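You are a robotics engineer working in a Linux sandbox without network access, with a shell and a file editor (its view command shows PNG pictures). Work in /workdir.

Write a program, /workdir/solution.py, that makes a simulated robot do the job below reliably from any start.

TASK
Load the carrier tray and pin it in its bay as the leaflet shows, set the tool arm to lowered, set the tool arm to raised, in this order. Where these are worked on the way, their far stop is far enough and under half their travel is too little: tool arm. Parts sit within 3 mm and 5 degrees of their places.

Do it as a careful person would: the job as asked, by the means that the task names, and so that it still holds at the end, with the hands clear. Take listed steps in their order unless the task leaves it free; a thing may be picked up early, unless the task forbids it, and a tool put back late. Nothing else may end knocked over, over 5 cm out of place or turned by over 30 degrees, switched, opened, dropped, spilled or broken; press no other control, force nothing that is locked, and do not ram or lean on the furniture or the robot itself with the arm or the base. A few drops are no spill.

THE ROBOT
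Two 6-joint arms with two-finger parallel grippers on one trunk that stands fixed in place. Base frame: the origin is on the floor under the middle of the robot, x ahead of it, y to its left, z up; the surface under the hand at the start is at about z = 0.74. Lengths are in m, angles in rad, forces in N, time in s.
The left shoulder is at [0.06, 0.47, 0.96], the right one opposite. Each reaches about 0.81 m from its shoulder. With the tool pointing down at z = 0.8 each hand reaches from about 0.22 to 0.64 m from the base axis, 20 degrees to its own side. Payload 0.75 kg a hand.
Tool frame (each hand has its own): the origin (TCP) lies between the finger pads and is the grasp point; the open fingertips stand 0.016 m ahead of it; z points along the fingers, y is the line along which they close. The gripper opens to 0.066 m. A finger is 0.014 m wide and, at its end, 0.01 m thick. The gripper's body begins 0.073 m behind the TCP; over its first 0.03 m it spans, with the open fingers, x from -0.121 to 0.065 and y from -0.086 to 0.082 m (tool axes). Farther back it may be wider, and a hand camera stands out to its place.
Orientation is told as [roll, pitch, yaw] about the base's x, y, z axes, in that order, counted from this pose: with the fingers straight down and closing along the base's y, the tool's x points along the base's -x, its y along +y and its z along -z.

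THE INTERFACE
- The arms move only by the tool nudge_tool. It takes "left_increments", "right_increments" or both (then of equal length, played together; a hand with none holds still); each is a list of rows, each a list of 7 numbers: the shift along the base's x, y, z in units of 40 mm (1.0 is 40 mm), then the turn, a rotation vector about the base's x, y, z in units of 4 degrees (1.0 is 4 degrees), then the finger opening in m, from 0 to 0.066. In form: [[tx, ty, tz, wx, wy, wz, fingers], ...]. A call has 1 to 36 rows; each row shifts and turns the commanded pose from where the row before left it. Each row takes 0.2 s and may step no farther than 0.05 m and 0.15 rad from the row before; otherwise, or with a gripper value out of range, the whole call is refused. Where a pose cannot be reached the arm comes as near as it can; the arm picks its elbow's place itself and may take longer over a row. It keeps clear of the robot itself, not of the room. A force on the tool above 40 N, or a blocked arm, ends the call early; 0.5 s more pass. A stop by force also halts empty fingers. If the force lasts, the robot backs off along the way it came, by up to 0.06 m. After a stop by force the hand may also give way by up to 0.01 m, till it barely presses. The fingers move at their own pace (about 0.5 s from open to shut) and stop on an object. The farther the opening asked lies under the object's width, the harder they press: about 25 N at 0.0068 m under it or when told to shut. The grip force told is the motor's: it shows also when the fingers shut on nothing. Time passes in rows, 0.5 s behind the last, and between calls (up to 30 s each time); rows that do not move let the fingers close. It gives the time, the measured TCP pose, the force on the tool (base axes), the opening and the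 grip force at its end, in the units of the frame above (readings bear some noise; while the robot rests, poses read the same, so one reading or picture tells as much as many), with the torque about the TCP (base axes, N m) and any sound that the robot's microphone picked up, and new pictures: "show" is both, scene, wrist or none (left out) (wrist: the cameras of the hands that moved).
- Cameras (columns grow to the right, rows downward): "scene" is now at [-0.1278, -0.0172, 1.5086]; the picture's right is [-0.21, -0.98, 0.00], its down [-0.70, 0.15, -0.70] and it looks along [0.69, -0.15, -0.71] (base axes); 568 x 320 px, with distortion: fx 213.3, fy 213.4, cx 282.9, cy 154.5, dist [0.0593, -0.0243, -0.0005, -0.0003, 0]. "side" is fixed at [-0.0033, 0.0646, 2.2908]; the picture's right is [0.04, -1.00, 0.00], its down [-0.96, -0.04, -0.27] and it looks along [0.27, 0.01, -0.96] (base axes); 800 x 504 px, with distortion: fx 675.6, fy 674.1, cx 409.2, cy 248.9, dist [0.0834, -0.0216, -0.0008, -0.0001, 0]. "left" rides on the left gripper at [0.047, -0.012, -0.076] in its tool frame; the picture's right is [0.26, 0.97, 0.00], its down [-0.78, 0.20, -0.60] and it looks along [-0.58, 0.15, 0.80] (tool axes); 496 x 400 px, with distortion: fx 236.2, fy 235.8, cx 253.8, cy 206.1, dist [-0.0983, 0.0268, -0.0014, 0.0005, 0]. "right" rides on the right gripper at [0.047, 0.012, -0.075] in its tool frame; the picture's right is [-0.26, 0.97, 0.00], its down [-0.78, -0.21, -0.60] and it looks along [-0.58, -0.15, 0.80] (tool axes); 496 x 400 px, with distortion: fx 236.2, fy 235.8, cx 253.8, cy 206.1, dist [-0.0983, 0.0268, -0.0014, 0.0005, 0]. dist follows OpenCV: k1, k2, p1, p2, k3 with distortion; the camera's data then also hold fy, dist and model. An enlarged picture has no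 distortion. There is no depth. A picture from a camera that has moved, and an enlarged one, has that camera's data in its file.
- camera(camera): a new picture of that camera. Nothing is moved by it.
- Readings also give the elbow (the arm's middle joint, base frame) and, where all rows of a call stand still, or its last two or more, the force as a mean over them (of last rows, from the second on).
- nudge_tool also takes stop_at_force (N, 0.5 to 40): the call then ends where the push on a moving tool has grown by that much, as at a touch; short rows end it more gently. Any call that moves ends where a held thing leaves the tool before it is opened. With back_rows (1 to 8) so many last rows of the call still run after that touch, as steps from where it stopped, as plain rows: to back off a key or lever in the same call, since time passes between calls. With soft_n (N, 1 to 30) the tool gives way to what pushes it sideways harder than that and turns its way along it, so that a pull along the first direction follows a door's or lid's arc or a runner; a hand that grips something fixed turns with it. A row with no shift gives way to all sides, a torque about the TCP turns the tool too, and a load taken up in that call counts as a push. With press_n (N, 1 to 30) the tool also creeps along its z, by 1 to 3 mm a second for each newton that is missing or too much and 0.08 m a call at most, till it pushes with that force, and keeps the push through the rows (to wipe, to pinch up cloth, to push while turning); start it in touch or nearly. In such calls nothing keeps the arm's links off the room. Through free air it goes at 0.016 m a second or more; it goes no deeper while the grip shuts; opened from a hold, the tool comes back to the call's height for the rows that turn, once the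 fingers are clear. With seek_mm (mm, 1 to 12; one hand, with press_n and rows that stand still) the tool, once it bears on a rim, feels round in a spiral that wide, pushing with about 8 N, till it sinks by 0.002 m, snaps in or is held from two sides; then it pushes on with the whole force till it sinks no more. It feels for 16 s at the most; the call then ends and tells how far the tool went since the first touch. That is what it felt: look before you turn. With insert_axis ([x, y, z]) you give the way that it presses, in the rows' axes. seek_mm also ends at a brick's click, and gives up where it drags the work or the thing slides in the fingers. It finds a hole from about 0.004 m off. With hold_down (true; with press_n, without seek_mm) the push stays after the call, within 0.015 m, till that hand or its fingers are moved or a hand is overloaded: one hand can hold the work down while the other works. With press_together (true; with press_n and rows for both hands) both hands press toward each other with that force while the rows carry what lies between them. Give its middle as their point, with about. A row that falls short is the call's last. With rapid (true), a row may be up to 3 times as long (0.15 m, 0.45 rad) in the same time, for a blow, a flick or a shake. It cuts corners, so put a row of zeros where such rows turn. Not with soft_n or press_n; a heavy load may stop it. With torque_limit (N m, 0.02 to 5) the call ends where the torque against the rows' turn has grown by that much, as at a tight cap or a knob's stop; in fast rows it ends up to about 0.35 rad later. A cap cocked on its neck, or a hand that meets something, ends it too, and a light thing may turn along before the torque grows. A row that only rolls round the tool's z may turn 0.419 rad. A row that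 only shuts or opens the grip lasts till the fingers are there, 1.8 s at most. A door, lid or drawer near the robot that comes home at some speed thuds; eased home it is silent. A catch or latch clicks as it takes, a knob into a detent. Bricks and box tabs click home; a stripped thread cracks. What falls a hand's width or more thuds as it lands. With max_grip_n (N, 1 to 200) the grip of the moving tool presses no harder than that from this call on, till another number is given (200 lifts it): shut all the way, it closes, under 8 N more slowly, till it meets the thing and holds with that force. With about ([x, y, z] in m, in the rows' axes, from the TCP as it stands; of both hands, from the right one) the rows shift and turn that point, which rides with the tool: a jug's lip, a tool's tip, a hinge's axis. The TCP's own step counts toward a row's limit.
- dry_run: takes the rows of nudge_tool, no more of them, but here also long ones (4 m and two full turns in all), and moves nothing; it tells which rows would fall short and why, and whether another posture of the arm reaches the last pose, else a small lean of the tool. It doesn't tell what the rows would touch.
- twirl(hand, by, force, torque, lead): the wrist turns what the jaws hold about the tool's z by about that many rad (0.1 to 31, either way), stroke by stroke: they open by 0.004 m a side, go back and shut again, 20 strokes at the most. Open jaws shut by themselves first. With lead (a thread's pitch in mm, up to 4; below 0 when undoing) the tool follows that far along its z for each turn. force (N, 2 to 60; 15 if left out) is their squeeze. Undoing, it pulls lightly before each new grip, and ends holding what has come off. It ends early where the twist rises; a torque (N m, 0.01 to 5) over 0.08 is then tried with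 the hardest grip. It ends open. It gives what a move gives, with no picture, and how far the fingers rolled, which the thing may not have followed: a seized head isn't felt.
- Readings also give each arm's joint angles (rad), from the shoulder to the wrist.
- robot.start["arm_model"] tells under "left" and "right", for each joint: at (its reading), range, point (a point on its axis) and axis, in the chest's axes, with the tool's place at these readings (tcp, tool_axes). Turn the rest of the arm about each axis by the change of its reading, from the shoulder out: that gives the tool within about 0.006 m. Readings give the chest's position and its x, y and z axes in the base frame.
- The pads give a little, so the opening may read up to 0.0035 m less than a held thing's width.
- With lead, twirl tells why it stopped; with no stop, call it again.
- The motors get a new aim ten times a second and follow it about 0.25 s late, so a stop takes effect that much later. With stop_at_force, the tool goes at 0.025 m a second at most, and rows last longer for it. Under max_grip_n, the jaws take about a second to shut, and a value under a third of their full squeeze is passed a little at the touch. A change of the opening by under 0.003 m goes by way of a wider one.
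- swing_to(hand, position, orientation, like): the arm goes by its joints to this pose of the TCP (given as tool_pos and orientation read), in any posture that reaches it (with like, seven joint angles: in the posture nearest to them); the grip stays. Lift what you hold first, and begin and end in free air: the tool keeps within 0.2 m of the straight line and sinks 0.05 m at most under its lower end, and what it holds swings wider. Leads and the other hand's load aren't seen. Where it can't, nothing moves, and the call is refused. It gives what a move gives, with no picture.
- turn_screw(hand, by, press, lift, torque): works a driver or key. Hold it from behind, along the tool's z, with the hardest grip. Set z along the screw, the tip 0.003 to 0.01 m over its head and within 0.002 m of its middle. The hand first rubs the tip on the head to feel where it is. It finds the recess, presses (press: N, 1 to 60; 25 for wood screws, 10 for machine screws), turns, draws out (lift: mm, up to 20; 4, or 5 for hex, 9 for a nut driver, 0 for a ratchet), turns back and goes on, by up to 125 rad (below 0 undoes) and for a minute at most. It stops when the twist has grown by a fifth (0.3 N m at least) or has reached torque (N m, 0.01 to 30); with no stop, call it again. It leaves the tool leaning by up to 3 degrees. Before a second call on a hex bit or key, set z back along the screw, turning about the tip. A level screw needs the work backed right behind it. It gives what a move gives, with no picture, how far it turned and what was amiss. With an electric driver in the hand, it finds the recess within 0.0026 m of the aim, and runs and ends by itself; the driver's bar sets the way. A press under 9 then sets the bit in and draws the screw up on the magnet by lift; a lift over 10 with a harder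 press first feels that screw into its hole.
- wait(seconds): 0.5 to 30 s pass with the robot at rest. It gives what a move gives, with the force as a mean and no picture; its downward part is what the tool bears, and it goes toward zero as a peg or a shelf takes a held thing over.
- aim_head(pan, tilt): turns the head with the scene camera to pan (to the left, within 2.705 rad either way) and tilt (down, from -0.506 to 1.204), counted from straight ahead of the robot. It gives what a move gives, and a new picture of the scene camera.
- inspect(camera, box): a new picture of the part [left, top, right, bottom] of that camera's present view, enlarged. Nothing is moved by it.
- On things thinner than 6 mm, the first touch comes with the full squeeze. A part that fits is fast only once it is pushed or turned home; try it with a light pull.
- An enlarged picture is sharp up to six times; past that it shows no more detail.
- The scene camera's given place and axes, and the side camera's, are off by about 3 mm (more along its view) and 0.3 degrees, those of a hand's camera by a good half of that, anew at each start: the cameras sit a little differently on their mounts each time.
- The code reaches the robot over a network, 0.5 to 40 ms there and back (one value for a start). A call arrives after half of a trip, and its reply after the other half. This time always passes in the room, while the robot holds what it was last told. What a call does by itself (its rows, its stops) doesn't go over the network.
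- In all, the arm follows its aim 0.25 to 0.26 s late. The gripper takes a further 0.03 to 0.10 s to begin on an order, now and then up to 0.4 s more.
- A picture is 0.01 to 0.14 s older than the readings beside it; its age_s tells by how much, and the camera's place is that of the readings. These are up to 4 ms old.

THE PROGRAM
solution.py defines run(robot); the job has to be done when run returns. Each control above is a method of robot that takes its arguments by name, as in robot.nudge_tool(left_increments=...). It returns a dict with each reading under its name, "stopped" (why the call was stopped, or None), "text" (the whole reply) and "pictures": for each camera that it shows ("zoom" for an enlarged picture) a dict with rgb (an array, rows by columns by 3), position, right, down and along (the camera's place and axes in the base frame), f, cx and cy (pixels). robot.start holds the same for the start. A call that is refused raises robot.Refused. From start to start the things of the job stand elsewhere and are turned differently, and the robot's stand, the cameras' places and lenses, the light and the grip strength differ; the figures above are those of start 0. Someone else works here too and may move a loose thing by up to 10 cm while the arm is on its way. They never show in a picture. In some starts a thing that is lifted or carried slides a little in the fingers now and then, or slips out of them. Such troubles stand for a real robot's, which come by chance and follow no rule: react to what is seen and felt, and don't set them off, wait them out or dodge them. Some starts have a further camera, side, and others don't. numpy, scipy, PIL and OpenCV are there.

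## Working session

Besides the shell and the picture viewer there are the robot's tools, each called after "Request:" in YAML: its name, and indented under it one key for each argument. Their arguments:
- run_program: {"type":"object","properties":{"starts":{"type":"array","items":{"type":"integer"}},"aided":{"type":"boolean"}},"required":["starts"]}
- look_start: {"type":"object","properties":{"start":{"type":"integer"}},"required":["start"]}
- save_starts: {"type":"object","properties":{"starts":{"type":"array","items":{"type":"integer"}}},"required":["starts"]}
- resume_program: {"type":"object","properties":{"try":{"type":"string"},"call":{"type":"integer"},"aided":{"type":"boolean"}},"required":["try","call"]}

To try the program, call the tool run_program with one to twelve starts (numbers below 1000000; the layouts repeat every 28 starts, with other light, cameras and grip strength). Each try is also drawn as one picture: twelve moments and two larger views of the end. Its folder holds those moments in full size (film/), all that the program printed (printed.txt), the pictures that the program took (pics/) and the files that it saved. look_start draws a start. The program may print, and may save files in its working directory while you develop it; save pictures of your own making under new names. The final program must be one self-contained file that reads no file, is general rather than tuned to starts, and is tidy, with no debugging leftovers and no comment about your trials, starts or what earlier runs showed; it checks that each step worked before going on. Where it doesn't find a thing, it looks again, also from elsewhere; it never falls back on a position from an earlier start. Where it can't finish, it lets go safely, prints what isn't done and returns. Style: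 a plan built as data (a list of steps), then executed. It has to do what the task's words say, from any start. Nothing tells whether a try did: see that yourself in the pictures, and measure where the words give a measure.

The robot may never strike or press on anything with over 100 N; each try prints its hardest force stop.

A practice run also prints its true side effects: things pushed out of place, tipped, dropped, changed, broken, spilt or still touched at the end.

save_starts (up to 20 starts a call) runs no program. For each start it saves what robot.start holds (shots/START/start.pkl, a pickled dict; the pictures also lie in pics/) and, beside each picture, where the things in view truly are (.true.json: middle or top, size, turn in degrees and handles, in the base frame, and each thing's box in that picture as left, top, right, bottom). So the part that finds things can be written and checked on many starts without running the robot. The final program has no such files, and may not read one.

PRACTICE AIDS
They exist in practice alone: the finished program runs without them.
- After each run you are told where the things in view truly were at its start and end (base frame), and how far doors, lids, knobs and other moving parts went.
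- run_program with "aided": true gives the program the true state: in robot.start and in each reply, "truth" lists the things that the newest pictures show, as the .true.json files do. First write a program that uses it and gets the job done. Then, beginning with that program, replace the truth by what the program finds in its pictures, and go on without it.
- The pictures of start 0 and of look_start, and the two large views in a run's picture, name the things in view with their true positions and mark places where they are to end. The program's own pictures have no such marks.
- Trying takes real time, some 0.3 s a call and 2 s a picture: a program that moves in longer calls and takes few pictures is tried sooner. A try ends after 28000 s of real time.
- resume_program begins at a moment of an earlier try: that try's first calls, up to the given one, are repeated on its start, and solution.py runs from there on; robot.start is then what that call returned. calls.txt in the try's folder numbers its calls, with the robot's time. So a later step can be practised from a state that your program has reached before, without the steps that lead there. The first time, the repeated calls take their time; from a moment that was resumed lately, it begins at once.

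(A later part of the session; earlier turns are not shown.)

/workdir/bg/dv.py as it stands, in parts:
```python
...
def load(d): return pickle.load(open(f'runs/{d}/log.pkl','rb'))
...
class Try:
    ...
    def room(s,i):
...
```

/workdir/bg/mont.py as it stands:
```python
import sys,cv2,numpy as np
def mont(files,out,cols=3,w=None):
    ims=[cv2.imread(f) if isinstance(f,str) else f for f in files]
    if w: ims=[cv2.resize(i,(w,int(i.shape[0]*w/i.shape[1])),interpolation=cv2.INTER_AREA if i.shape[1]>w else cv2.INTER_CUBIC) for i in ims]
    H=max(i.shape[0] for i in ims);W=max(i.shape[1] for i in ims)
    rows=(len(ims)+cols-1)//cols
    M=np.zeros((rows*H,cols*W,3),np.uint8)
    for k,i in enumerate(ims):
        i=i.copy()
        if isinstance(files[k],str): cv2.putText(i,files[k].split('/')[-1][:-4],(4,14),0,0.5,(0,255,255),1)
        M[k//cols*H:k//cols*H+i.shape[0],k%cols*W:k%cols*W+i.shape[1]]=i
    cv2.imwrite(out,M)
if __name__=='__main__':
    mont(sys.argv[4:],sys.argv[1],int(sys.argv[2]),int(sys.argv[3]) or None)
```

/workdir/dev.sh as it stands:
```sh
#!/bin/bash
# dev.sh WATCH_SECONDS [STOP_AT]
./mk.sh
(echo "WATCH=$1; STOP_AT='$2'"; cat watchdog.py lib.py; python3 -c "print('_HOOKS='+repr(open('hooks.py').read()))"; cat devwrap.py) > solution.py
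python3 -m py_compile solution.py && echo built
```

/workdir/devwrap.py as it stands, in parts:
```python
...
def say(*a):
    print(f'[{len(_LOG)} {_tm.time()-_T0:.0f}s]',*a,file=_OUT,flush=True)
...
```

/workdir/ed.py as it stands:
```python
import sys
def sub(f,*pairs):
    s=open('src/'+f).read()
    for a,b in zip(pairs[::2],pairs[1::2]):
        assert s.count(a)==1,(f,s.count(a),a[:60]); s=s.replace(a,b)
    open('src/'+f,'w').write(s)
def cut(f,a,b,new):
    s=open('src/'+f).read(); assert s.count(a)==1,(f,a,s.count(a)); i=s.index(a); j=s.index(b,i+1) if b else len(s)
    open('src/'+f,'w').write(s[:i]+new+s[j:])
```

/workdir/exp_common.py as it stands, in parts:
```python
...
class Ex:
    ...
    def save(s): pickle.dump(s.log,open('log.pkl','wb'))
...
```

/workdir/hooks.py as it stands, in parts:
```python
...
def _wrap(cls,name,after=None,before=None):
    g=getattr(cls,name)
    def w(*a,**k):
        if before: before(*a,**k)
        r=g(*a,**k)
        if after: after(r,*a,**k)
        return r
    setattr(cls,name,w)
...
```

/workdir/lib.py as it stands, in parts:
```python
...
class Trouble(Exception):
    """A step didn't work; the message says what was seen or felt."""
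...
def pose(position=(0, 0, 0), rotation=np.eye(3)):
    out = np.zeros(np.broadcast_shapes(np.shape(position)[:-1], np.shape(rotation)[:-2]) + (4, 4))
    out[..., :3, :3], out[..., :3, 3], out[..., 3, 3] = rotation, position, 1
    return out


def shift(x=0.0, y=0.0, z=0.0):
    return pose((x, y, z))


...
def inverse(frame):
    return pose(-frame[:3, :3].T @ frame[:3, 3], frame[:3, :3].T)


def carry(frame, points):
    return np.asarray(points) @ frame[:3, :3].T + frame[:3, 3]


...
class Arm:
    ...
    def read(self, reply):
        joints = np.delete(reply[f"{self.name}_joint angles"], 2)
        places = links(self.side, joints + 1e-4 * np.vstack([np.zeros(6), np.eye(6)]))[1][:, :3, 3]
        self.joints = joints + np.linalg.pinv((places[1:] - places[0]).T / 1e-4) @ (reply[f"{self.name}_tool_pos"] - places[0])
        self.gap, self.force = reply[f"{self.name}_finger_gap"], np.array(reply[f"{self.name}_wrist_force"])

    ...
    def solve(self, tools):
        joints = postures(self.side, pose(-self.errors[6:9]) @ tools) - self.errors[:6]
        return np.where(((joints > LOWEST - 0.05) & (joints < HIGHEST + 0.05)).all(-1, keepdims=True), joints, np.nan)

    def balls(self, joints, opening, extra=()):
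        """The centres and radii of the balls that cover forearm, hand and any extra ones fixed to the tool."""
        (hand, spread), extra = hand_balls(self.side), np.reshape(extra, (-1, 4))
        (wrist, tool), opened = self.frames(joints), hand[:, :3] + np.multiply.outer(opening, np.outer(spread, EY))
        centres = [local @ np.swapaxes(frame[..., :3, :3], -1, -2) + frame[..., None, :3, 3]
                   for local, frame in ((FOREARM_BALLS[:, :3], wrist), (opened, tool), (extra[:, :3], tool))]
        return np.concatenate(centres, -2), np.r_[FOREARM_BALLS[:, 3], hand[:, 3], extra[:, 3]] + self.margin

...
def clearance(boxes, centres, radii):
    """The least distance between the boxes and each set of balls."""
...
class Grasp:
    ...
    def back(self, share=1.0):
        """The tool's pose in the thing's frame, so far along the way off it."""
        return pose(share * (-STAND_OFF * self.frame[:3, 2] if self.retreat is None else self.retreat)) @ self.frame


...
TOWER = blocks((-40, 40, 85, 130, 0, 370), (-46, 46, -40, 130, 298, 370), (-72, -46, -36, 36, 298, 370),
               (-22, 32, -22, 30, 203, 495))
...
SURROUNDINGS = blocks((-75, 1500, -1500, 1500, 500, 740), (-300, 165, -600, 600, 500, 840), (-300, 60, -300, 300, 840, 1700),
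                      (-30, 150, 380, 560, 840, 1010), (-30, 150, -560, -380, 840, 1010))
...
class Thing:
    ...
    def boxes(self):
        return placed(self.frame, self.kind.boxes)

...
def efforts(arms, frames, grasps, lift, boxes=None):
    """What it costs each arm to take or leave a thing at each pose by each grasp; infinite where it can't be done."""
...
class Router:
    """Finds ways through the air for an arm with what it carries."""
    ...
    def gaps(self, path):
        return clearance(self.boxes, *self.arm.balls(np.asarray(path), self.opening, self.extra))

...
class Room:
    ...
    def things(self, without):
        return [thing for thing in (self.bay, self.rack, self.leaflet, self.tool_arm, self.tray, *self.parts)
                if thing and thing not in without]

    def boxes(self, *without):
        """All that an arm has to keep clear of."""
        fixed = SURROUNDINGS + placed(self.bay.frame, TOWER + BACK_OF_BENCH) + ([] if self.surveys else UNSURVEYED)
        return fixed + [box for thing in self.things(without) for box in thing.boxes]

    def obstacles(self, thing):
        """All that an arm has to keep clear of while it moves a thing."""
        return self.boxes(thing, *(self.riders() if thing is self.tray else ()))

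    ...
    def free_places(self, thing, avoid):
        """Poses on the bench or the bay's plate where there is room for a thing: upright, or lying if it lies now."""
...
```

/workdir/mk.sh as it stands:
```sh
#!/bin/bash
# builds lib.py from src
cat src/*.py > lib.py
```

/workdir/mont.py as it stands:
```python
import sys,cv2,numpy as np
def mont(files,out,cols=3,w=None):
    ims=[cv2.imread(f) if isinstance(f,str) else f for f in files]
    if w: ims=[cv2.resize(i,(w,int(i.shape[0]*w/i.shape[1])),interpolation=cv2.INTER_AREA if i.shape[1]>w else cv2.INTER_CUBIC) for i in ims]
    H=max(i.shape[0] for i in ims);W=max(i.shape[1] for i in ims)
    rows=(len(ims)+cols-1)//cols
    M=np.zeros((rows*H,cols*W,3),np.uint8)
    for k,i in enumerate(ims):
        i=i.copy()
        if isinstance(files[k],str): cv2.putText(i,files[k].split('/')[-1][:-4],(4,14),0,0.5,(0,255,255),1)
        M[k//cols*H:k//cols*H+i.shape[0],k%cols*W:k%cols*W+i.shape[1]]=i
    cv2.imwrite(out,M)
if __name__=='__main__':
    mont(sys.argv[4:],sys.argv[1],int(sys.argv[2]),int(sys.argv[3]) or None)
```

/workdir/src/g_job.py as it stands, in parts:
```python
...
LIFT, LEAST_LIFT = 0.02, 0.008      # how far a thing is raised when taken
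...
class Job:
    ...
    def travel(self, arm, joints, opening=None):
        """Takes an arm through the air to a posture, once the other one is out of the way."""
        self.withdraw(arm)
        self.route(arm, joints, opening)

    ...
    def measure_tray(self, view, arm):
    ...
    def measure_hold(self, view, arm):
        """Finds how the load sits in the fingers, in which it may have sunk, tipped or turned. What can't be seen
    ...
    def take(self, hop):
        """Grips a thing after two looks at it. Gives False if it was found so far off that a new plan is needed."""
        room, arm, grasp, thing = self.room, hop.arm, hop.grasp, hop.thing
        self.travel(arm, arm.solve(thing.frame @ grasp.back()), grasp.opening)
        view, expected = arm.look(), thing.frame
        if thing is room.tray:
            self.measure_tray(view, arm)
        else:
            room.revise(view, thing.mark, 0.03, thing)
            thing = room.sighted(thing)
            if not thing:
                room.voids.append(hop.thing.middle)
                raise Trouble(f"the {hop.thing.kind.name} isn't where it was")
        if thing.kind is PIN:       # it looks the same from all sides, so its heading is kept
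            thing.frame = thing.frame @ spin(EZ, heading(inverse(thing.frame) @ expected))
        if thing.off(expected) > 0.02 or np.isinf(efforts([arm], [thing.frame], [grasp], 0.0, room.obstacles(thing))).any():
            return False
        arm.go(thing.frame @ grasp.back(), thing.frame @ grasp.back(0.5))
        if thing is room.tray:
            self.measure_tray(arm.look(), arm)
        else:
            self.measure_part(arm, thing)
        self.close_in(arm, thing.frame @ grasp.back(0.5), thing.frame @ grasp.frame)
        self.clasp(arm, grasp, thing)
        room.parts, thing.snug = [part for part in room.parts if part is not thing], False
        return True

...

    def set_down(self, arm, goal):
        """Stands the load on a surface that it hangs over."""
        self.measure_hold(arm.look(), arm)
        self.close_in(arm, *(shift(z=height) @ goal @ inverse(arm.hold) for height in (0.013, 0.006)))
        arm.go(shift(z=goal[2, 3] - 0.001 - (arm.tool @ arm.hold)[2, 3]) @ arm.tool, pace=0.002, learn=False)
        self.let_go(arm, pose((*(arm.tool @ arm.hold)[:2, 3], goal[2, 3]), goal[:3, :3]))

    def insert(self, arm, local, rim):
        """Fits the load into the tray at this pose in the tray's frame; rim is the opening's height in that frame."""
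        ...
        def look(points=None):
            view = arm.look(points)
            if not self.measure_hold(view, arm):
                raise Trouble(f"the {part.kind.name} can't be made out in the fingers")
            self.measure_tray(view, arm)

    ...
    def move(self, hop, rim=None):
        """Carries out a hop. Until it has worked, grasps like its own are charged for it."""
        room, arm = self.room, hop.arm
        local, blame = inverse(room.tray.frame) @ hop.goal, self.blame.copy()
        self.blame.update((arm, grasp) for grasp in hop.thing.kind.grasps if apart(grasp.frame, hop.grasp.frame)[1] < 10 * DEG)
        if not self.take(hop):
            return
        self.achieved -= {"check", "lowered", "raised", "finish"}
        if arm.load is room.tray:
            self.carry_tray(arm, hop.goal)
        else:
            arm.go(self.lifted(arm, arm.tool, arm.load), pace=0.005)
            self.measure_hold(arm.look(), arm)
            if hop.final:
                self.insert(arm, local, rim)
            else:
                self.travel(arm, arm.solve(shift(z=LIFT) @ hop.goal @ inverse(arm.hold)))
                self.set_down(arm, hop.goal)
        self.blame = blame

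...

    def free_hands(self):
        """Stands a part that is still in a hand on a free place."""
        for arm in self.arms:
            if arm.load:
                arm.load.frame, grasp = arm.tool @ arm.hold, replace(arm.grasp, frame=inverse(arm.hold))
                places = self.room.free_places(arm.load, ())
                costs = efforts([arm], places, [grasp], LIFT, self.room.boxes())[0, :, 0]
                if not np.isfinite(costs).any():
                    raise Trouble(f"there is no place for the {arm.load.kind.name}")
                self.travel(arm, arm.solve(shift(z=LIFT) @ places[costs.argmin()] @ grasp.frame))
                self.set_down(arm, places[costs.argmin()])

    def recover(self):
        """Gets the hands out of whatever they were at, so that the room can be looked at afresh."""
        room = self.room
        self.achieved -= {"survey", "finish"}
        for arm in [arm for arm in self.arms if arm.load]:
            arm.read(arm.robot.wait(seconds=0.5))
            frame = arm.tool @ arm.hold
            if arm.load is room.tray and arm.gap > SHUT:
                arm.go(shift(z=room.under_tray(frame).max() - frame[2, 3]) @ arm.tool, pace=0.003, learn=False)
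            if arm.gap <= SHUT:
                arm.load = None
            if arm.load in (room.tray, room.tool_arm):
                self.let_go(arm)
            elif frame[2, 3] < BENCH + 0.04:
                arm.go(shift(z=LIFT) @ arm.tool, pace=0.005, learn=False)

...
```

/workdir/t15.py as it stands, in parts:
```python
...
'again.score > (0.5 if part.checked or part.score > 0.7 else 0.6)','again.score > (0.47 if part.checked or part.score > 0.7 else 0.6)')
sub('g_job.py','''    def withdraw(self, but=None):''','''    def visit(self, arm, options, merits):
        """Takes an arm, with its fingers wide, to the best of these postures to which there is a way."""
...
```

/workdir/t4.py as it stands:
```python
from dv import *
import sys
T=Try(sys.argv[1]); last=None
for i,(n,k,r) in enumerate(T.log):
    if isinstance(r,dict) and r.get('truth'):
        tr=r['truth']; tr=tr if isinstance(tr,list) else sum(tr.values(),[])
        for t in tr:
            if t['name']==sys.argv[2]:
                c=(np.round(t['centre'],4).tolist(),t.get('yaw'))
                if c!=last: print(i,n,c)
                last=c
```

```bash
cd /workdir; grep -n "TROUBLE\|STOPPED\|SOUND" runs/029*/dev.txt | cut -c1-200; grep -B22 -A14 "TROUBLE" runs/029_start153/dev.txt | cut -c1-230
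```

```text
runs/029_start147/dev.txt:346:[406 1346s] SOUND ['heard: thud']
runs/029_start148/dev.txt:353:[400 1380s] TROUBLE the pin doesn't go in
runs/029_start148/dev.txt:399:[453 1477s] SOUND ['heard: thud']
runs/029_start152/dev.txt:321:[376 1195s] SOUND ['heard: thud']
runs/029_start153/dev.txt:216:[244 861s] STOPPED stopped in row 5 (left hand): the arm was blocked (forearm on something outside); the commanded pose is now the measured one
runs/029_start153/dev.txt:217:[244 861s] TROUBLE the left arm was stopped: stopped in row 5 (left hand): the arm was blocked (forearm on something outside); the commanded pose is now the measured one
runs/029_start153/dev.txt:365:[414 1297s] SOUND ['heard: thud']
runs/029_start155/dev.txt:359:[405 1247s] SOUND ['heard: thud']
runs/029_start156/dev.txt:303:[350 1229s] STOPPED stopped in row 1 (left hand): the held thing left the tool; the commanded pose is now the measured one
runs/029_start156/dev.txt:304:[350 1229s] TROUBLE the left arm was stopped: stopped in row 1 (left hand): the held thing left the tool; the commanded pose is now the measured one
runs/029_start156/dev.txt:383:[445 1415s] SOUND ['heard: thud']
runs/029_start157/dev.txt:362:[414 1294s] SOUND ['heard: thud']
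runs/029_start163/dev.txt:345:[399 1299s] SOUND ['heard: thud']
[222 721s]     go miss [1.6 0.4 2.9] [-0.  -0.8 -0. ] F [-0.1 -0.7 -7.5]
[223 722s]     tray 0.83 0.4 moved [-0.3 -0.0 0.2|-0.1 0.4 0.3]
[223 727s]     measure black coil 0.72 0.56 moved [-0.3 -0.9 -2.7|-0.3 -0.7 -0.1]
[223 727s] STEP load coil 6 6
[223 750s]   hop blue coil left relay 11.3 from [535.9 36.1 747.6|-0.3 -0.3 39.8] to [345.1 131.8 750.0|-0.0 -0.0 -120.0] lean 45 w 0.003 gc 6.0
[225 765s]   parts [('pin', 0.82, '', [383, 278, 764], 1), ('red', 0.82, 'cs', [481, 354, 783], 1), ('bla', 0.91, 'cs', [421, 347, 783], 1), ('blu', 0.84, 'cs', [360, 339, 782], 1), ('red', 0.85, 'cs', [415, 391, 783], 1), ('bla',
[226 766s]     go miss [-3.5  1.9 -4.8] [ 0.6  0.8 -0.5] F [-6.9 10.2  4.2]
[227 774s]     measure blue coil 0.69 1.0 moved [-0.6 -0.6 0.3|-0.5 0.1 0.1]
[228 776s]     go miss [-0.9  1.4 -3.6] [ 0.1  0.5 -0. ] F [-7.7  9.2  4.1]
[229 777s]     approach miss [-1.4  0.1 -0.7] joints [ 1.2 -2.8  8.4 -4.8 -4.8 11.6]
[230 778s]     approach miss [ 0.5 -1.  -1.3] joints [-0.3  5.  -5.2 -0.1 -2.5  4.6]
[231 778s]   grip 0.0 gap 1.9
[232 780s]     go miss [-0.9 -1.7 -0.6] [-0.1  0.5 -0.2] F [ 6.3 -8.7 -5.2]
[233 808s]     hold 0.66 0.6 moved [-1.2 1.9 -0.5|-0.2 0.5 12.5] vs grasp [-0.5 3.5 0.8|-0.1 0.1 12.4]
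[236 849s]     hold 0.62 0.6 moved [-0.2 1.8 0.5|-0.3 -0.3 4.8] vs grasp [-1.0 5.2 1.3|-0.3 -0.2 17.2]
[237 853s]     go miss [6.  3.8 4.8] [-0.  -0.2  0.9] F [-9.8  9.9  4.7]
[238 854s]     approach miss [5.  4.4 1.6] joints [-14.1  -3.3  -0.8  -2.5   2.2  -1. ]
[239 856s]     approach miss [4.9 4.4 1.5] joints [-14.1  -4.1   1.   -2.3   0.5  -6. ]
[240 857s]     approach miss [4.7 3.7 1.1] joints [-13.8  -3.1   1.    0.9  -1.1   6. ]
[241 858s]     go miss [0.4 0.3 2.1] [-0.1 -0.1 -0.4] F [-8.5 10.1  6.3]
[243 860s]   grip 0.018 gap 18.1
[244 861s] STOPPED stopped in row 5 (left hand): the arm was blocked (forearm on something outside); the commanded pose is now the measured one
[244 861s] TROUBLE the left arm was stopped: stopped in row 5 (left hand): the arm was blocked (forearm on something outside); the commanded pose is now the measured one
[244 861s] STEP survey the bench 6
[249 878s]   tray [425.2 370.5 740.0|-0.0 -0.0 -172.8] in bay [-318.0 -127.8 0.0|0.0 0.0 -83.3]
[257 966s]   parts [('bla', 0.91, 'cs', [420, 348, 782], 0), ('bla', 0.89, 'cs', [354, 384, 782], 0), ('red', 0.85, 'cs', [415, 391, 782], 0), ('blu', 0.84, 'cs', [360, 340, 782], 0), ('red', 0.82, 'cs', [480, 355, 782], 0), ('pin
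[258 970s]   depth 26.9
[258 970s] STEP load coil 6 5
[258 971s]   hop blue coil left final 1.9 from [358.1 146.1 748.0|0.4 -0.4 -108.4] to [482.9 400.0 752.0|-0.0 -0.0 -172.8] lean 15 w 0.0065 gc 0.17
[260 980s]   parts [('bla', 0.91, 'cs', [420, 348, 782], 0), ('bla', 0.89, 'cs', [354, 384, 782], 0), ('red', 0.85, 'cs', [415, 391, 782], 0), ('blu', 0.84, 'cs', [360, 340, 782], 0), ('red', 0.82, 'cs', [480, 355, 782], 0), ('pin
[261 982s]     go miss [-2.3 -3.2 -0.1] [-0.2 -0.2 -0.5] F [ 0.5 -0.6  4. ]
[262 984s]     measure blue coil 0.76 1.0 moved [0.4 0.1 0.0|0.1 -0.0 -0.2]
[263 985s]     go miss [-2.3 -2.8  0.3] [-0.  -0.  -0.6] F [ 2.3 -2.1  2.9]
[264 986s]     approach miss [-2.2 -0.7  0.1] joints [ 4.2 -0.6  1.3  0.9  2.6  0.7]
[265 986s]     approach miss [-1.4 -1.2  1. ] joints [ 3.7 -3.9  3.2  0.7 -2.7  2.7]
[266 987s]     approach miss [-1.  -0.4 -0.3] joints [ 2.6 -0.9  2.8 -0.9 -2.6  2.7]
[267 988s]   grip 0.0 gap 5.7
```

View /workdir/runs/029_start153/film.png

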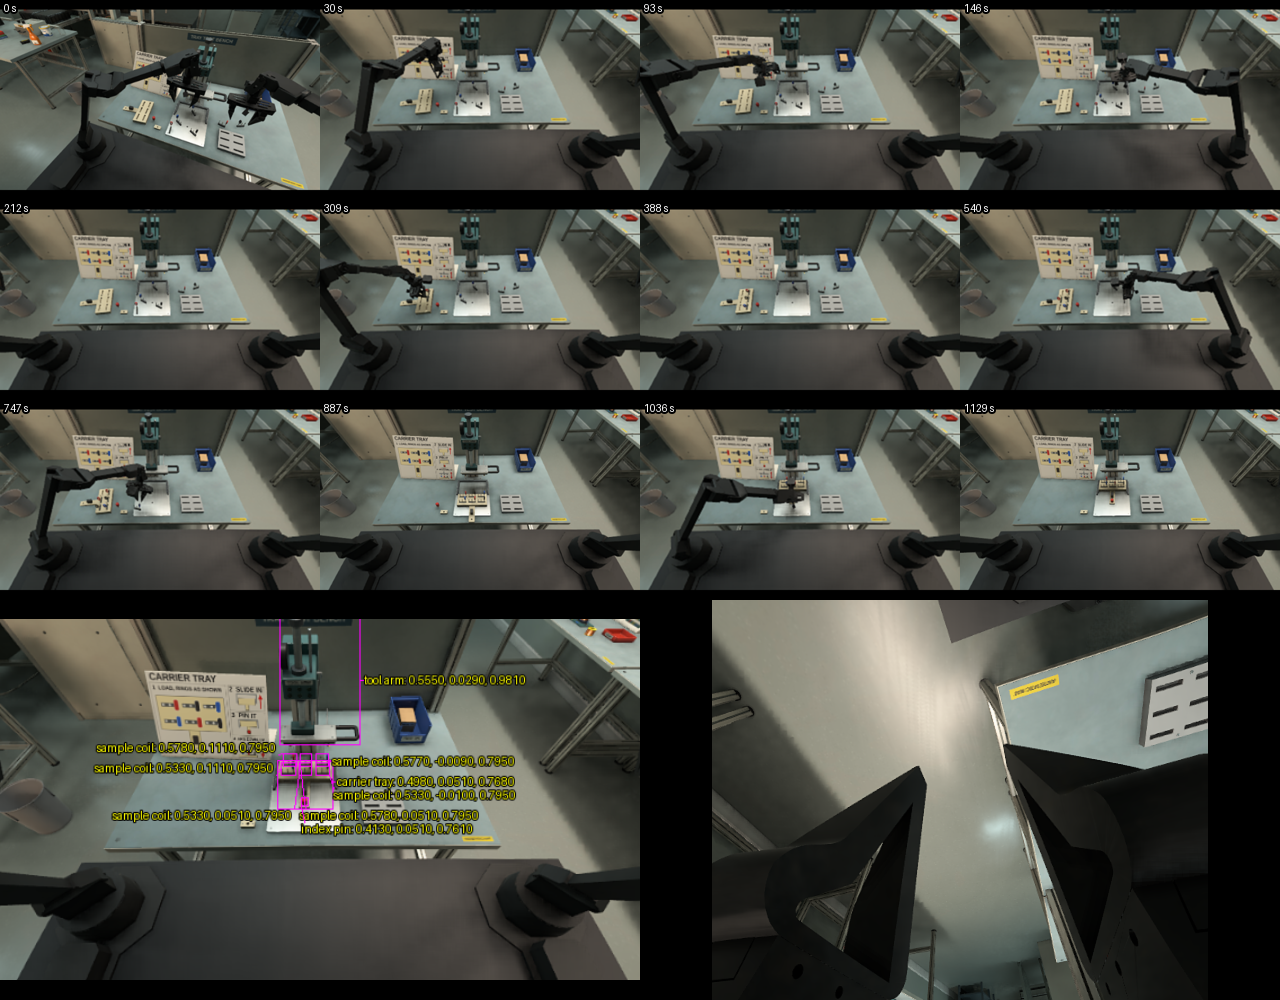

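```bash
cd /workdir; python3 t4.py 029_start153 "tool arm"; cat > t63.py <<'E'
from dv import *
T=Try('029_start153'); R=T.room(235); arm=R.arms[0]; boxes=R.boxes()
names=['sur']*len(SURROUNDINGS)+['tower']*len(TOWER)+['back']*2+[t.kind.name for t in R.things(()) for b in t.boxes]
for i in range(222,247):
    n,k,r=T.log[i]
    if not isinstance(r,dict) or 'left_joint angles' not in r: continue
    arm.read(r); c,rad=arm.balls(arm.joints,arm.gap)
    sel=list(range(6))+list(range(len(rad)-4,len(rad)))
    g=np.array([[clearance([b],c[j:j+1],rad[j]) for b in boxes] for j in sel]); j,b=np.unravel_index(g.argmin(),g.shape)
    print(i,n,arm.joints,'gap',round(g.min()*1e3,1),'ball',sel[j],names[b],b,'in bay',carry(inverse(R.bay.frame),c[sel[j]])*1e3,'F',arm.force,r.get('left_elbow'),[ (t['now']) for t in (r.get('truth') or []) if t['name']=='tool arm'])
E
timeout 200 python3 t63.py; sed -n 236,246p runs/029_start153/calls.txt | cut -c1-200
```

```text
0 start ([0.555, 0.029, 0.981], None)
236 nudge_tool ([0.555, 0.029, 0.974], None)
237 nudge_tool ([0.555, 0.029, 0.971], None)
239 nudge_tool ([0.555, 0.029, 0.97], None)
240 nudge_tool ([0.555, 0.029, 0.964], None)
243 nudge_tool ([0.555, 0.029, 0.958], None)
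245 nudge_tool ([0.555, 0.029, 0.959], None)
334 nudge_tool ([0.555, 0.029, 0.954], None)
335 nudge_tool ([0.555, 0.029, 0.964], None)
336 nudge_tool ([0.555, 0.029, 0.971], None)
337 nudge_tool ([0.555, 0.029, 0.976], None)
338 nudge_tool ([0.555, 0.029, 0.981], None)
412 nudge_tool ([0.555, 0.029, 0.914], None)
413 nudge_tool ([0.555, 0.029, 0.903], None)
414 nudge_tool ([0.555, 0.029, 0.901], None)
417 nudge_tool ([0.555, 0.029, 0.965], None)
418 nudge_tool ([0.555, 0.029, 0.973], None)
419 nudge_tool ([0.555, 0.029, 0.975], None)
420 nudge_tool ([0.555, 0.029, 0.981], None)
223 nudge_tool [ 1.03  0.8   1.38 -1.06  0.67 -1.41] gap 102.8 ball 5 sur 2 in bay [-188.81 -346.34  379.97] F [ 1.4 -2.3  2.5] [0.192, 0.2503, 1.1272] [0.0]
225 nudge_tool [ 1.    0.87  1.28 -1.01  0.67 -1.5 ] gap 93.2 ball 67 tool arm 22 in bay [  17.2  -153.86  139.07] F [-6.9 10.2  4.2] [0.2036, 0.2451, 1.1065] [0.0]
227 nudge_tool [ 0.97  0.95  1.19 -1.01  0.65 -1.51] gap 78.3 ball 67 bay 11 in bay [  19.99 -132.79  120.3 ] F [-7.7  9.2  4.1] [0.2183, 0.2389, 1.0891] [0.0]
228 nudge_tool [ 0.97  0.95  1.19 -1.03  0.65 -1.49] gap 80.3 ball 67 bay 11 in bay [  20.86 -133.9   122.3 ] F [-7.7  9.5  3.3] [0.2162, 0.2395, 1.0877] [0.0]
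229 nudge_tool [ 0.97  0.95  1.18 -1.02  0.66 -1.5 ] gap 79.7 ball 67 bay 11 in bay [  22.   -132.09  121.68] F [-6.8 10.1  3.8] [0.2161, 0.24, 1.0854] [0.0]
230 nudge_tool [ 0.97  0.95  1.17 -1.02  0.66 -1.5 ] gap 80.0 ball 67 bay 11 in bay [  22.41 -131.87  122.01] F [-4.2  5.6  3. ] [0.2161, 0.24, 1.0854] [0.0]
231 nudge_tool [ 0.97  0.92  1.17 -0.96  0.67 -1.56] gap 72.2 ball 67 tool arm 22 in bay [  23.68 -132.07  142.23] F [ 6.3 -8.7 -5.2] [0.2174, 0.242, 1.097] [0.0]
233 nudge_tool [ 0.73  0.37  1.7  -0.07  1.42 -0.12] gap 104.1 ball 5 sur 2 in bay [-303.06 -354.07  472.94] F [ 7.3 -6.6 -2.9] [0.1836, 0.3635, 1.218] [0.0]
234 nudge_tool [0.64 0.96 1.09 0.42 1.7  0.67] gap -10.5 ball 70 tool arm 22 in bay [-99.6  -45.15 212.58] F [-10.1   8.    3.7] [0.2805, 0.3041, 1.0883] [0.0]
236 nudge_tool [0.64 0.99 1.06 0.39 1.72 0.62] gap -16.2 ball 70 tool arm 22 in bay [-95.4  -43.21 203.88] F [-9.8  9.9  4.7] [0.286, 0.3022, 1.0731] [0.0072]
237 nudge_tool [0.64 0.99 1.07 0.39 1.71 0.61] gap -15.8 ball 70 tool arm 22 in bay [-95.6  -44.2  200.65] F [-8.3  8.4  5.6] [0.288, 0.3001, 1.0735] [0.01]
238 nudge_tool [0.64 0.99 1.07 0.39 1.71 0.61] gap -15.6 ball 70 tool arm 22 in bay [-95.72 -44.4  200.64] F [-2.9  5.2  4.4] [0.288, 0.3001, 1.0735] [0.0101]
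239 nudge_tool [0.64 0.99 1.07 0.39 1.71 0.62] gap -15.7 ball 70 tool arm 22 in bay [-95.6  -44.51 200.1 ] F [-5.6  8.4  4.8] [0.288, 0.3001, 1.0735] [0.0105]
240 nudge_tool [0.64 1.   1.07 0.39 1.7  0.61] gap -15.9 ball 70 tool arm 22 in bay [-95.4  -44.38 194.36] F [-8.5 10.1  6.3] [0.2876, 0.2976, 1.0677] [0.0166]
241 nudge_tool [0.64 1.   1.07 0.39 1.7  0.61] gap -16.0 ball 70 tool arm 22 in bay [-95.32 -44.37 194.47] F [-11.4  11.2   1.5] [0.2885, 0.3009, 1.0707] [0.0166]
242 nudge_tool [0.64 1.   1.07 0.39 1.7  0.61] gap -16.0 ball 70 tool arm 22 in bay [-95.28 -44.29 194.57] F [-5.3  7.6  0.1] [0.2867, 0.3005, 1.0703] [0.0166]
243 nudge_tool [0.63 1.07 0.96 0.39 1.84 0.56] gap -16.1 ball 70 tool arm 22 in bay [-95.77 -27.87 186.98] F [-6.1  1.1 11.4] [0.2964, 0.2998, 1.0549] [0.0225]
244 swing_to [0.62 1.06 0.97 0.39 1.83 0.56] gap -14.5 ball 70 tool arm 22 in bay [-97.38 -28.74 187.13] F [-0.4  4.2  1.6] [0.2975, 0.3025, 1.0539] [0.0223]
245 nudge_tool [-0.85 -0.31  1.62 -0.    1.82 -0.88] gap 110.7 ball 5 sur 2 in bay [-406.4  -499.94  530.66] F [4.6 5.2 5.6] [0.0372, 0.4458, 1.2649] [0.0223]
246 nudge_tool [-0.73 -0.44  1.81  0.    1.77 -0.75] gap 84.4 ball 5 sur 2 in bay [-380.39 -531.44  521.87] F [4.2 4.8 6. ] [0.004, 0.4199, 1.259] [0.0223]
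236 678.9 s nudge_tool
237 681.1 s nudge_tool
238 683.2 s nudge_tool
239 685.3 s nudge_tool
240 687.0 s nudge_tool
241 688.0 s nudge_tool
242 690.7 s nudge_tool
243 692.0 s nudge_tool
244 693.3 s swing_to
245 701.0 s nudge_tool
246 702.8 s nudge_tool
```

```bash
cd /workdir; rm -f pics/m.png; python3 -c "
from PIL import Image
import glob
fs=sorted(glob.glob('runs/029_start153/film/*')); print(fs)
im=Image.open([f for f in fs if '747s' in f][0]); print(im.size); im=im.resize((im.width*2,im.height*2),Image.LANCZOS); im.save('pics/m.png')"
```

```text
['runs/029_start153/film/00_0s.png', 'runs/029_start153/film/01_30s.png', 'runs/029_start153/film/02_93s.png', 'runs/029_start153/film/03_146s.png', 'runs/029_start153/film/04_212s.png', 'runs/029_start153/film/05_309s.png', 'runs/029_start153/film/06_388s.png', 'runs/029_start153/film/07_540s.png', 'runs/029_start153/film/08_747s.png', 'runs/029_start153/film/09_887s.png', 'runs/029_start153/film/10_1036s.png', 'runs/029_start153/film/11_1129s.png']
(640, 400)
```

```bash
cd /workdir; grep -B42 -A46 "TROUBLE" runs/029_start148/dev.txt | cut -c1-170
```

```text
[366 1289s]   parts [('red', 0.79, 'cs', [482, -7, 792], 0), ('blu', 0.85, 'cs', [526, -68, 792], 0), ('bla', 0.8, 'cs', [482, -68, 792], 0), ('bla', 0.88, 'cs', [526, -7
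[367 1291s]   depth 3.2
[367 1291s] STEP pin the tray 6
[367 1301s]   hop pin left final 4.5 from [350.3 266.2 750.0|87.8 -23.5 -23.5] to [362.4 0.9 741.0|0.0 0.0 74.9] lean 55 w 0.02 gc 1.5
[369 1310s]   parts [('red', 0.79, 'cs', [482, -7, 792], 0), ('blu', 0.85, 'cs', [526, -68, 792], 0), ('bla', 0.8, 'cs', [482, -68, 792], 0), ('bla', 0.88, 'cs', [526, -7
[370 1312s]     go miss [0.9 0.7 0.5] [-0.1 -0.4  0.5] F [ 1.  -3.1  3.1]
[371 1315s]     measure pin 0.74 1.0 moved [-0.8 2.9 1.5|-0.5 1.7 1.0]
[372 1316s]     go miss [1.3 0.7 0.5] [ 0.  -0.3  0.4] F [ 0.8 -3.5  2.7]
[373 1317s]     approach miss [ 0.7 -0.2  0.1] joints [-2.  -2.9  3.3 -2.1 -8.   1.3]
[374 1317s]   grip 0.0 gap 18.6
[375 1318s]     go miss [ 2.4 -3.7  6.2] [-1.1 -0.7 -0.2] F [ 3.1 -6.6 -5.9]
[376 1320s]     hold 0.75 0.64 moved [0.5 1.4 0.6|0.0 0.1 0.0] vs grasp [0.1 2.0 1.0|0.3 0.2 -0.2]
[378 1326s]     hold 0.76 0.65 moved [-0.1 0.5 -1.1|-0.0 -0.0 -0.0] vs grasp [-0.0 2.5 -0.1|0.3 0.1 -0.2]
[378 1329s]     tray 0.64 0.74 moved [-0.4 -0.7 -0.3|-0.2 -0.1 -0.1] load in tray [2.0 -141.2 36.6|-0.3 -1.5 165.8]
[379 1331s]     go miss [-1.1 -1.9  0.7] [-0.6  0.   0.1] F [-2.1  8.9  3.5]
[380 1332s]     hold 0.74 0.65 moved [0.2 0.7 0.0|0.2 -0.2 0.0] vs grasp [0.2 3.2 -0.1|0.4 -0.1 -0.2]
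[380 1335s]     tray 0.55 0.52 moved [0.2 -0.6 -0.4|-0.3 0.0 -0.1] load in tray [2.0 -142.8 18.6|-0.6 -0.3 165.2]
[381 1338s]     approach miss [-1.3 -0.6 -0.4] joints [ 4.3  2.8  0.1 -6.6  5.7 12.6]
[382 1339s]     approach miss [ 0.1 -0.2  0.7] joints [ 1.   0.1  0.1 -5.2  3.6 11.6]
[383 1340s]     hold 0.75 0.73 moved [-0.2 0.3 -2.5|-0.0 0.2 0.0] vs grasp [0.0 3.5 -2.6|0.4 0.2 -0.2]
[383 1343s]     tray 0.54 0.5 moved [0.7 0.5 -0.4|0.0 -0.1 -0.3] load in tray [0.6 -142.1 13.6|-0.8 -0.3 165.5]
[384 1345s]     approach miss [-0.2 -0.9 -0. ] joints [ 0.5  1.  -3.   2.9 -1.2 -5.4]
[385 1347s]     go miss [ 0.4 -1.5  6.3] [-0.3 -0.5 -0.3] F [-5.8 12.6 12.9]
[386 1348s]     go miss [0.2 2.6 0.3] [ 0.  -0.3  0.3] F [ 2.3 -8.3 -6.4]
[387 1349s]     go miss [ 0.5 -0.   0.9] [-0.1 -0.1 -0.1] F [-3.3  8.7  3.3]
[388 1350s]     hold 0.71 0.73 moved [-0.0 0.1 -0.0|0.2 -0.1 0.0] vs grasp [0.0 3.6 -2.6|0.6 0.0 -0.2]
[388 1353s]     tray 0.49 0.58 moved [1.6 0.3 1.0|0.3 0.5 -0.0] load in tray [-1.6 -141.3 18.7|-0.7 0.5 164.9]
[389 1355s]     approach miss [-0.6  0.4 -0.4] joints [ 1.2  0.3  2.5 -3.4  1.2  5.1]
[390 1357s]     hold 0.76 0.73 moved [0.0 0.2 0.1|-0.0 0.2 0.0] vs grasp [0.0 3.8 -2.5|0.5 0.2 -0.2]
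[390 1359s]     tray 0.54 0.53 moved [-0.1 0.3 -1.1|-0.4 -0.6 0.0] load in tray [-0.2 -142.7 14.8|0.6 -0.6 165.0]
[391 1362s]     approach miss [-0.4 -0.4 -0.2] joints [ 0.5  0.1 -0.1  0.3 -1.7 -0.6]
[392 1363s]     go miss [ 0.3 -1.2  6. ] [-0.2 -0.5  0.2] F [-7.1 14.3 12.7]
[393 1364s]     go miss [-0.7  2.3  0.2] [-0.1  0.   0.2] F [ 2.8 -7.9 -5.8]
[394 1365s]     go miss [-0.1  0.1  0.3] [-0.3 -0.   0.2] F [-3.8  6.7  3.3]
[395 1366s]     hold 0.73 0.73 moved [0.2 0.1 -0.0|0.2 -0.2 -0.0] vs grasp [0.3 3.9 -2.5|0.8 -0.0 -0.2]
[395 1369s]     tray 0.54 0.58 moved [0.4 0.0 0.1|0.2 0.1 0.1] load in tray [-1.0 -141.7 18.8|-0.2 0.5 165.1]
[396 1371s]     approach miss [ 0.1 -0.1 -1.6] joints [-0.6  3.9 -2.7  1.5 -1.4 -0.8]
[397 1373s]     hold 0.77 0.7 moved [-0.0 0.4 0.2|0.0 -0.0 0.0] vs grasp [0.2 4.3 -2.3|0.8 -0.1 -0.2]
[397 1375s]     tray 0.56 0.49 moved [0.3 -0.0 -0.2|-0.2 -0.1 -0.1] load in tray [0.1 -142.0 13.2|0.3 -0.0 165.1]
[398 1378s]     go miss [ 1.4 -1.7  6.6] [-0.5 -0.7 -0.3] F [-3.2  7.1  7.3]
[399 1379s]     go miss [ 2.3 -4.1 11.8] [-0.9 -0.9 -0.1] F [-4.1  9.  12. ]
[400 1380s]     go miss [-0.5  2.   0.3] [-0.   0.   0.2] F [ 2.7 -9.1 -6.2]
[400 1380s] TROUBLE the pin doesn't go in
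[402 1382s]     go miss [0.6 2.8 0.3] [ 0.2 -0.4  0.4] F [ 2.8 -9.6 -6.6]
[402 1382s] STEP survey the bench 6
[406 1394s]   tray [504.0 -1.2 750.0|-0.0 -0.0 -90.0] in bay [1.4 -0.9 10.0|0.0 0.0 -0.1]
[408 1397s]   parts [('red', 0.79, 'cs', [482, -9, 792], 0), ('blu', 0.85, 'cs', [526, -70, 792], 0), ('bla', 0.8, 'cs', [482, -70, 792], 0), ('bla', 0.88, 'cs', [526, -9
[409 1398s]   depth 3.3
[409 1398s] STEP free the hands 6
[412 1406s]     hold 0.74 0.74 moved [-0.6 -0.4 -0.8|-0.1 0.2 -0.0] vs grasp [-0.4 3.9 -3.2|0.7 0.2 -0.2]
[413 1407s]     go miss [0.5 1.2 0. ] [-0.4  0.2 -0.1] F [-6.1  4.7  4.3]
[414 1408s]     go miss [ 0.2 -0.2  2.4] [-0.4 -0.3 -0.1] F [-7.4  4.  10.1]
[416 1410s]   grip 0.036 gap 36.2
[417 1411s]     go miss [-1.   0.5 -0.5] [-0.6 -0.  -0.4] F [-9.3  5.8  2.9]
[417 1411s] STEP pin the tray 5
[417 1412s]   hop pin left final 1.8 from [295.5 240.5 740.0|-0.0 -0.0 -90.0] to [362.4 -1.1 741.0|0.0 0.0 180.0] lean 30 w 0.02 gc 0.2
[420 1422s]   parts [('red', 0.79, 'cs', [482, -9, 792], 0), ('blu', 0.85, 'cs', [526, -70, 792], 0), ('bla', 0.8, 'cs', [482, -70, 792], 0), ('bla', 0.88, 'cs', [526, -9
[421 1423s]     go miss [-0.7 -1.3  0. ] [-0.1  0.   0.1] F [ 0.7 -2.7  3.5]
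[422 1424s]     measure pin 0.81 1.0 moved [3.2 0.2 2.5|-0.0 0.2 -2.1]
[423 1426s]     go miss [-0.5  0.2 -0.1] [-0.2 -0.   0.3] F [ 0.6 -3.5  3.5]
[424 1426s]   grip 0.0 gap 18.3
[425 1427s]     go miss [ 0.7 -0.7  5.5] [-0.5 -0.3 -0. ] F [ 0.7 -1.3 -5. ]
[426 1429s]     hold 0.88 0.5 moved [-0.7 -1.0 -0.0|-0.3 -0.2 0.0] vs grasp [-0.1 -0.3 0.6|-0.3 -0.1 -0.3]
[428 1434s]     hold 0.84 0.5 moved [0.2 0.3 0.1|0.2 0.0 0.0] vs grasp [0.0 -0.0 0.8|-0.1 -0.0 -0.3]
[428 1434s]     tray 0.74 0.2 moved [0.3 -1.0 0.9|-0.0 0.1 -0.2] load in tray [0.4 -145.3 32.6|0.2 -0.3 -89.5]
[429 1435s]     go miss [-2.   0.8 -0.1] [-0.3 -0.1 -0. ] F [ 0.2 -3.3  2.4]
[430 1436s]     hold 0.83 0.51 moved [0.6 -0.2 0.4|0.2 0.1 -0.0] vs grasp [0.6 -0.3 1.1|0.1 0.0 -0.3]
[430 1438s]     tray 0.63 0.15 moved [-1.9 0.1 0.2|0.1 -0.0 0.7] load in tray [-0.7 -144.2 18.4|0.3 -0.3 -90.8]
[431 1441s]     approach miss [-2.3  3.  -4.1] joints [ 2.4 -0.1 15.7 -5.6 -5.2  9.5]
[432 1442s]     approach miss [-1.5  2.7 -3.5] joints [-0.3  2.1  6.8  4.3  1.6 -1.5]
[433 1443s]     approach miss [-0.5 -0.7  0.6] joints [ 0.8 -2.1  2.1 -0.4 -3.7  4.5]
[434 1444s]     hold 0.86 0.5 moved [0.3 0.1 0.3|-0.1 0.1 0.0] vs grasp [1.0 -0.2 1.5|-0.0 0.1 -0.3]
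[434 1445s]     tray 0.65 0.15 moved [1.8 0.2 -0.1|-0.0 -0.1 -0.7] load in tray [1.0 -142.6 16.0|0.2 0.1 -89.2]
[435 1446s]     approach miss [ 0.1 -1.   0.5] joints [-0.4  0.5 -3.8  3.9 -0.  -3.6]
[436 1447s]     approach miss [-0.2  0.2 -1. ] joints [ 0.8  2.7 -1.5 -1.2  2.2  1.4]
[437 1448s]     go miss [-0.3  0.9  0.3] [0.2 0.2 0.3] F [-1.5  3.7  3.2]
[438 1450s]     go miss [ 0.6 -1.   8.9] [-0.4 -0.7  0.3] F [-6.6  6.2 13.2]
[439 1453s]     go miss [-2.4  0.5  1.2] [-0.  -0.1  0.1] F [-6.3  8.5  5.1]
[441 1455s]   grip 0.036 gap 35.7
[442 1456s]     go miss [ 1.  -2.8  6.2] [-0.7 -0.5 -0. ] F [  4.7 -11.2  -4.2]
[443 1459s]     tray 0.6 0.31 moved [-1.5 -0.9 -1.2|-0.5 -0.2 -0.0]
[443 1460s]     measure pin 0.78 0.66 moved [-1.8 -1.9 -1.8|-0.0 -0.0 0.3]
[443 1460s] STEP lower the tool arm 4
[444 1463s]   depth 3.3
[449 1472s]     go miss [-1.6 -1.6  0.5] [0.3 0.  0.2] F [-7.6 -3.8  2.7]
[450 1473s]     approach miss [-0.3 -1.  -0.6] joints [-2.   3.4  1.9  4.1  7.4 -6.4]
[451 1474s]   grip 0.0 gap 13.7
[452 1475s]     go miss [-0.3 -0.   4.9] [ 0.7 -0.1  0.4] F [-12.   -4.3   8.9]
[453 1477s] SOUND ['heard: thud']
```

```bash
cd /workdir; cp -r src src_029; python3 - <<'E'
from ed import *
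sub('g_job.py',
'''    def set_down(self, arm, goal):
        """Stands the load on a surface that it hangs over."""
        self.measure_hold(arm.look(), arm)
''','''    def has_room(self, arm, goal):
        """Whether the hand, with its load as it sits now, keeps clear of things while it leaves the load at this pose."""
        tools = goal @ inverse(arm.grasp.frame @ arm.hold) @ np.array([arm.grasp.back(0), arm.grasp.back()])
        return Router(arm, self.room.obstacles(arm.load), arm.gap).gaps(arm.solve(tools)).min() > -0.003

    def need_room(self, arm, goal):
        if not self.has_room(arm, goal):
            raise Trouble(f"the {arm.load.kind.name} sits too askew in the fingers")

    def put_aside(self, arm):
        """Stands the load on the free place that suits the hand best."""
        arm.load.frame, grasp = arm.tool @ arm.hold, replace(arm.grasp, frame=inverse(arm.hold))
        places = self.room.free_places(arm.load, ())
        costs = efforts([arm], places, [grasp], LIFT, self.room.boxes())[0, :, 0]
        if not np.isfinite(costs).any():
            raise Trouble(f"there is no place for the {arm.load.kind.name}")
        self.put_at(arm, places[costs.argmin()])

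    def put_at(self, arm, place):
        self.travel(arm, arm.solve(shift(z=LIFT) @ place @ inverse(arm.hold)))
        self.set_down(arm, place)

    def set_down(self, arm, goal):
        """Stands the load on a surface that it hangs over."""
        self.measure_hold(arm.look(), arm)
        self.need_room(arm, goal)
''',
'''            self.measure_tray(view, arm)

        def height():''','''            self.measure_tray(view, arm)
            self.need_room(arm, tray.frame @ local)

        def height():''',
'''            if hop.final:
                self.insert(arm, local, rim)
            else:
                self.travel(arm, arm.solve(shift(z=LIFT) @ hop.goal @ inverse(arm.hold)))
                self.set_down(arm, hop.goal)
''','''            if not self.has_room(arm, hop.goal):
                return self.put_aside(arm)
            if hop.final:
                self.insert(arm, local, rim)
            else:
                self.put_at(arm, hop.goal)
''')
cut('g_job.py','    def free_hands(self):','    def recover(self):','''    def free_hands(self):
        for arm in self.arms:
            if arm.load:
                self.put_aside(arm)

''')
E
cat >> hooks.py <<'E'
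def _hr(r,job,arm,goal):
    tools = goal @ inverse(arm.grasp.frame @ arm.hold) @ np.array([arm.grasp.back(0), arm.grasp.back()])
    g=Router(arm, job.room.obstacles(arm.load), arm.gap).gaps(arm.solve(tools))
    if not g.min()>0.002: say('    ROOM',r,g*1e3)
_wrap(Job,'has_room',_hr)
E
./mk.sh; grep -n "def recover" -B8 -A22 src/g_job.py
```

```text
610-        self.survey()
611-        self.achieved.add("check")
612-
613-    def free_hands(self):
614-        for arm in self.arms:
615-            if arm.load:
616-                self.put_aside(arm)
617-
618:    def recover(self):
619-        """Gets the hands out of whatever they were at, so that the room can be looked at afresh."""
620-        room = self.room
621-        self.achieved -= {"survey", "finish"}
622-        for arm in [arm for arm in self.arms if arm.load]:
623-            arm.read(arm.robot.wait(seconds=0.5))
624-            frame = arm.tool @ arm.hold
625-            if arm.load is room.tray and arm.gap > SHUT:
626-                arm.go(shift(z=room.under_tray(frame).max() - frame[2, 3]) @ arm.tool, pace=0.003, learn=False)
627-            if arm.gap <= SHUT:
628-                arm.load = None
629-            if arm.load in (room.tray, room.tool_arm):
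630-                self.let_go(arm)
631-            elif frame[2, 3] < BENCH + 0.04:
632-                arm.go(shift(z=LIFT) @ arm.tool, pace=0.005, learn=False)
633-
634-    def give_up(self):
635-        if self.room.tray:
636-            self.recover()
637-            self.free_hands()
638-            self.withdraw()
639-
640-
```

```bash
cd /workdir; OMP_NUM_THREADS=1 timeout 400 python3 mock.py "[13,7]" & OMP_NUM_THREADS=1 timeout 400 python3 mock.py "[110,9]"; wait; ./dev.sh 2700
```

```text
13 58s calls 183 rows 2011 gap 2 blaL0/15 blaL0/15 bluL1/15 redL>11/45 redL2/15 bluR>4/30 bluL0/15 redR>5/15 redL2/15 traL0/0 traL1/10 pinL2/30 handler 90 
110 72s calls 200 rows 2238 gap 2 blaL0/15 blaL2/0 bluR>4/15 bluL0/15 redL>7/55 redL2/15 redR>10/75 redL2/15 bluR>4/15 bluL0/15 traL0/0 traL1/10 pinL2/30 handler 90 
9 90s calls 228 rows 2560 gap 4 bluL1/15 blaR>4/15 blaL0/15 redR>7/55 redL0/15 blaR>4/15 blaL0/15 bluR>5/45 bluL0/15 redR>5/15 redL2/15 traL0/0 traL1/10 pinL>12/90 pinL4/55 handler 90 
7 110s calls 241 rows 2712 gap 2 redL>6/65 redL0/15 blaR>4/15 blaL0/15 blaR>33/100 redR>4/15 redL0/15 bluR>6/45 bluL0/15 bluL>7/55 bluL2/15 blaL>9/45 blaL2/15 traL0/0 traR1/10 pinL2/30 handler 90 
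built
```

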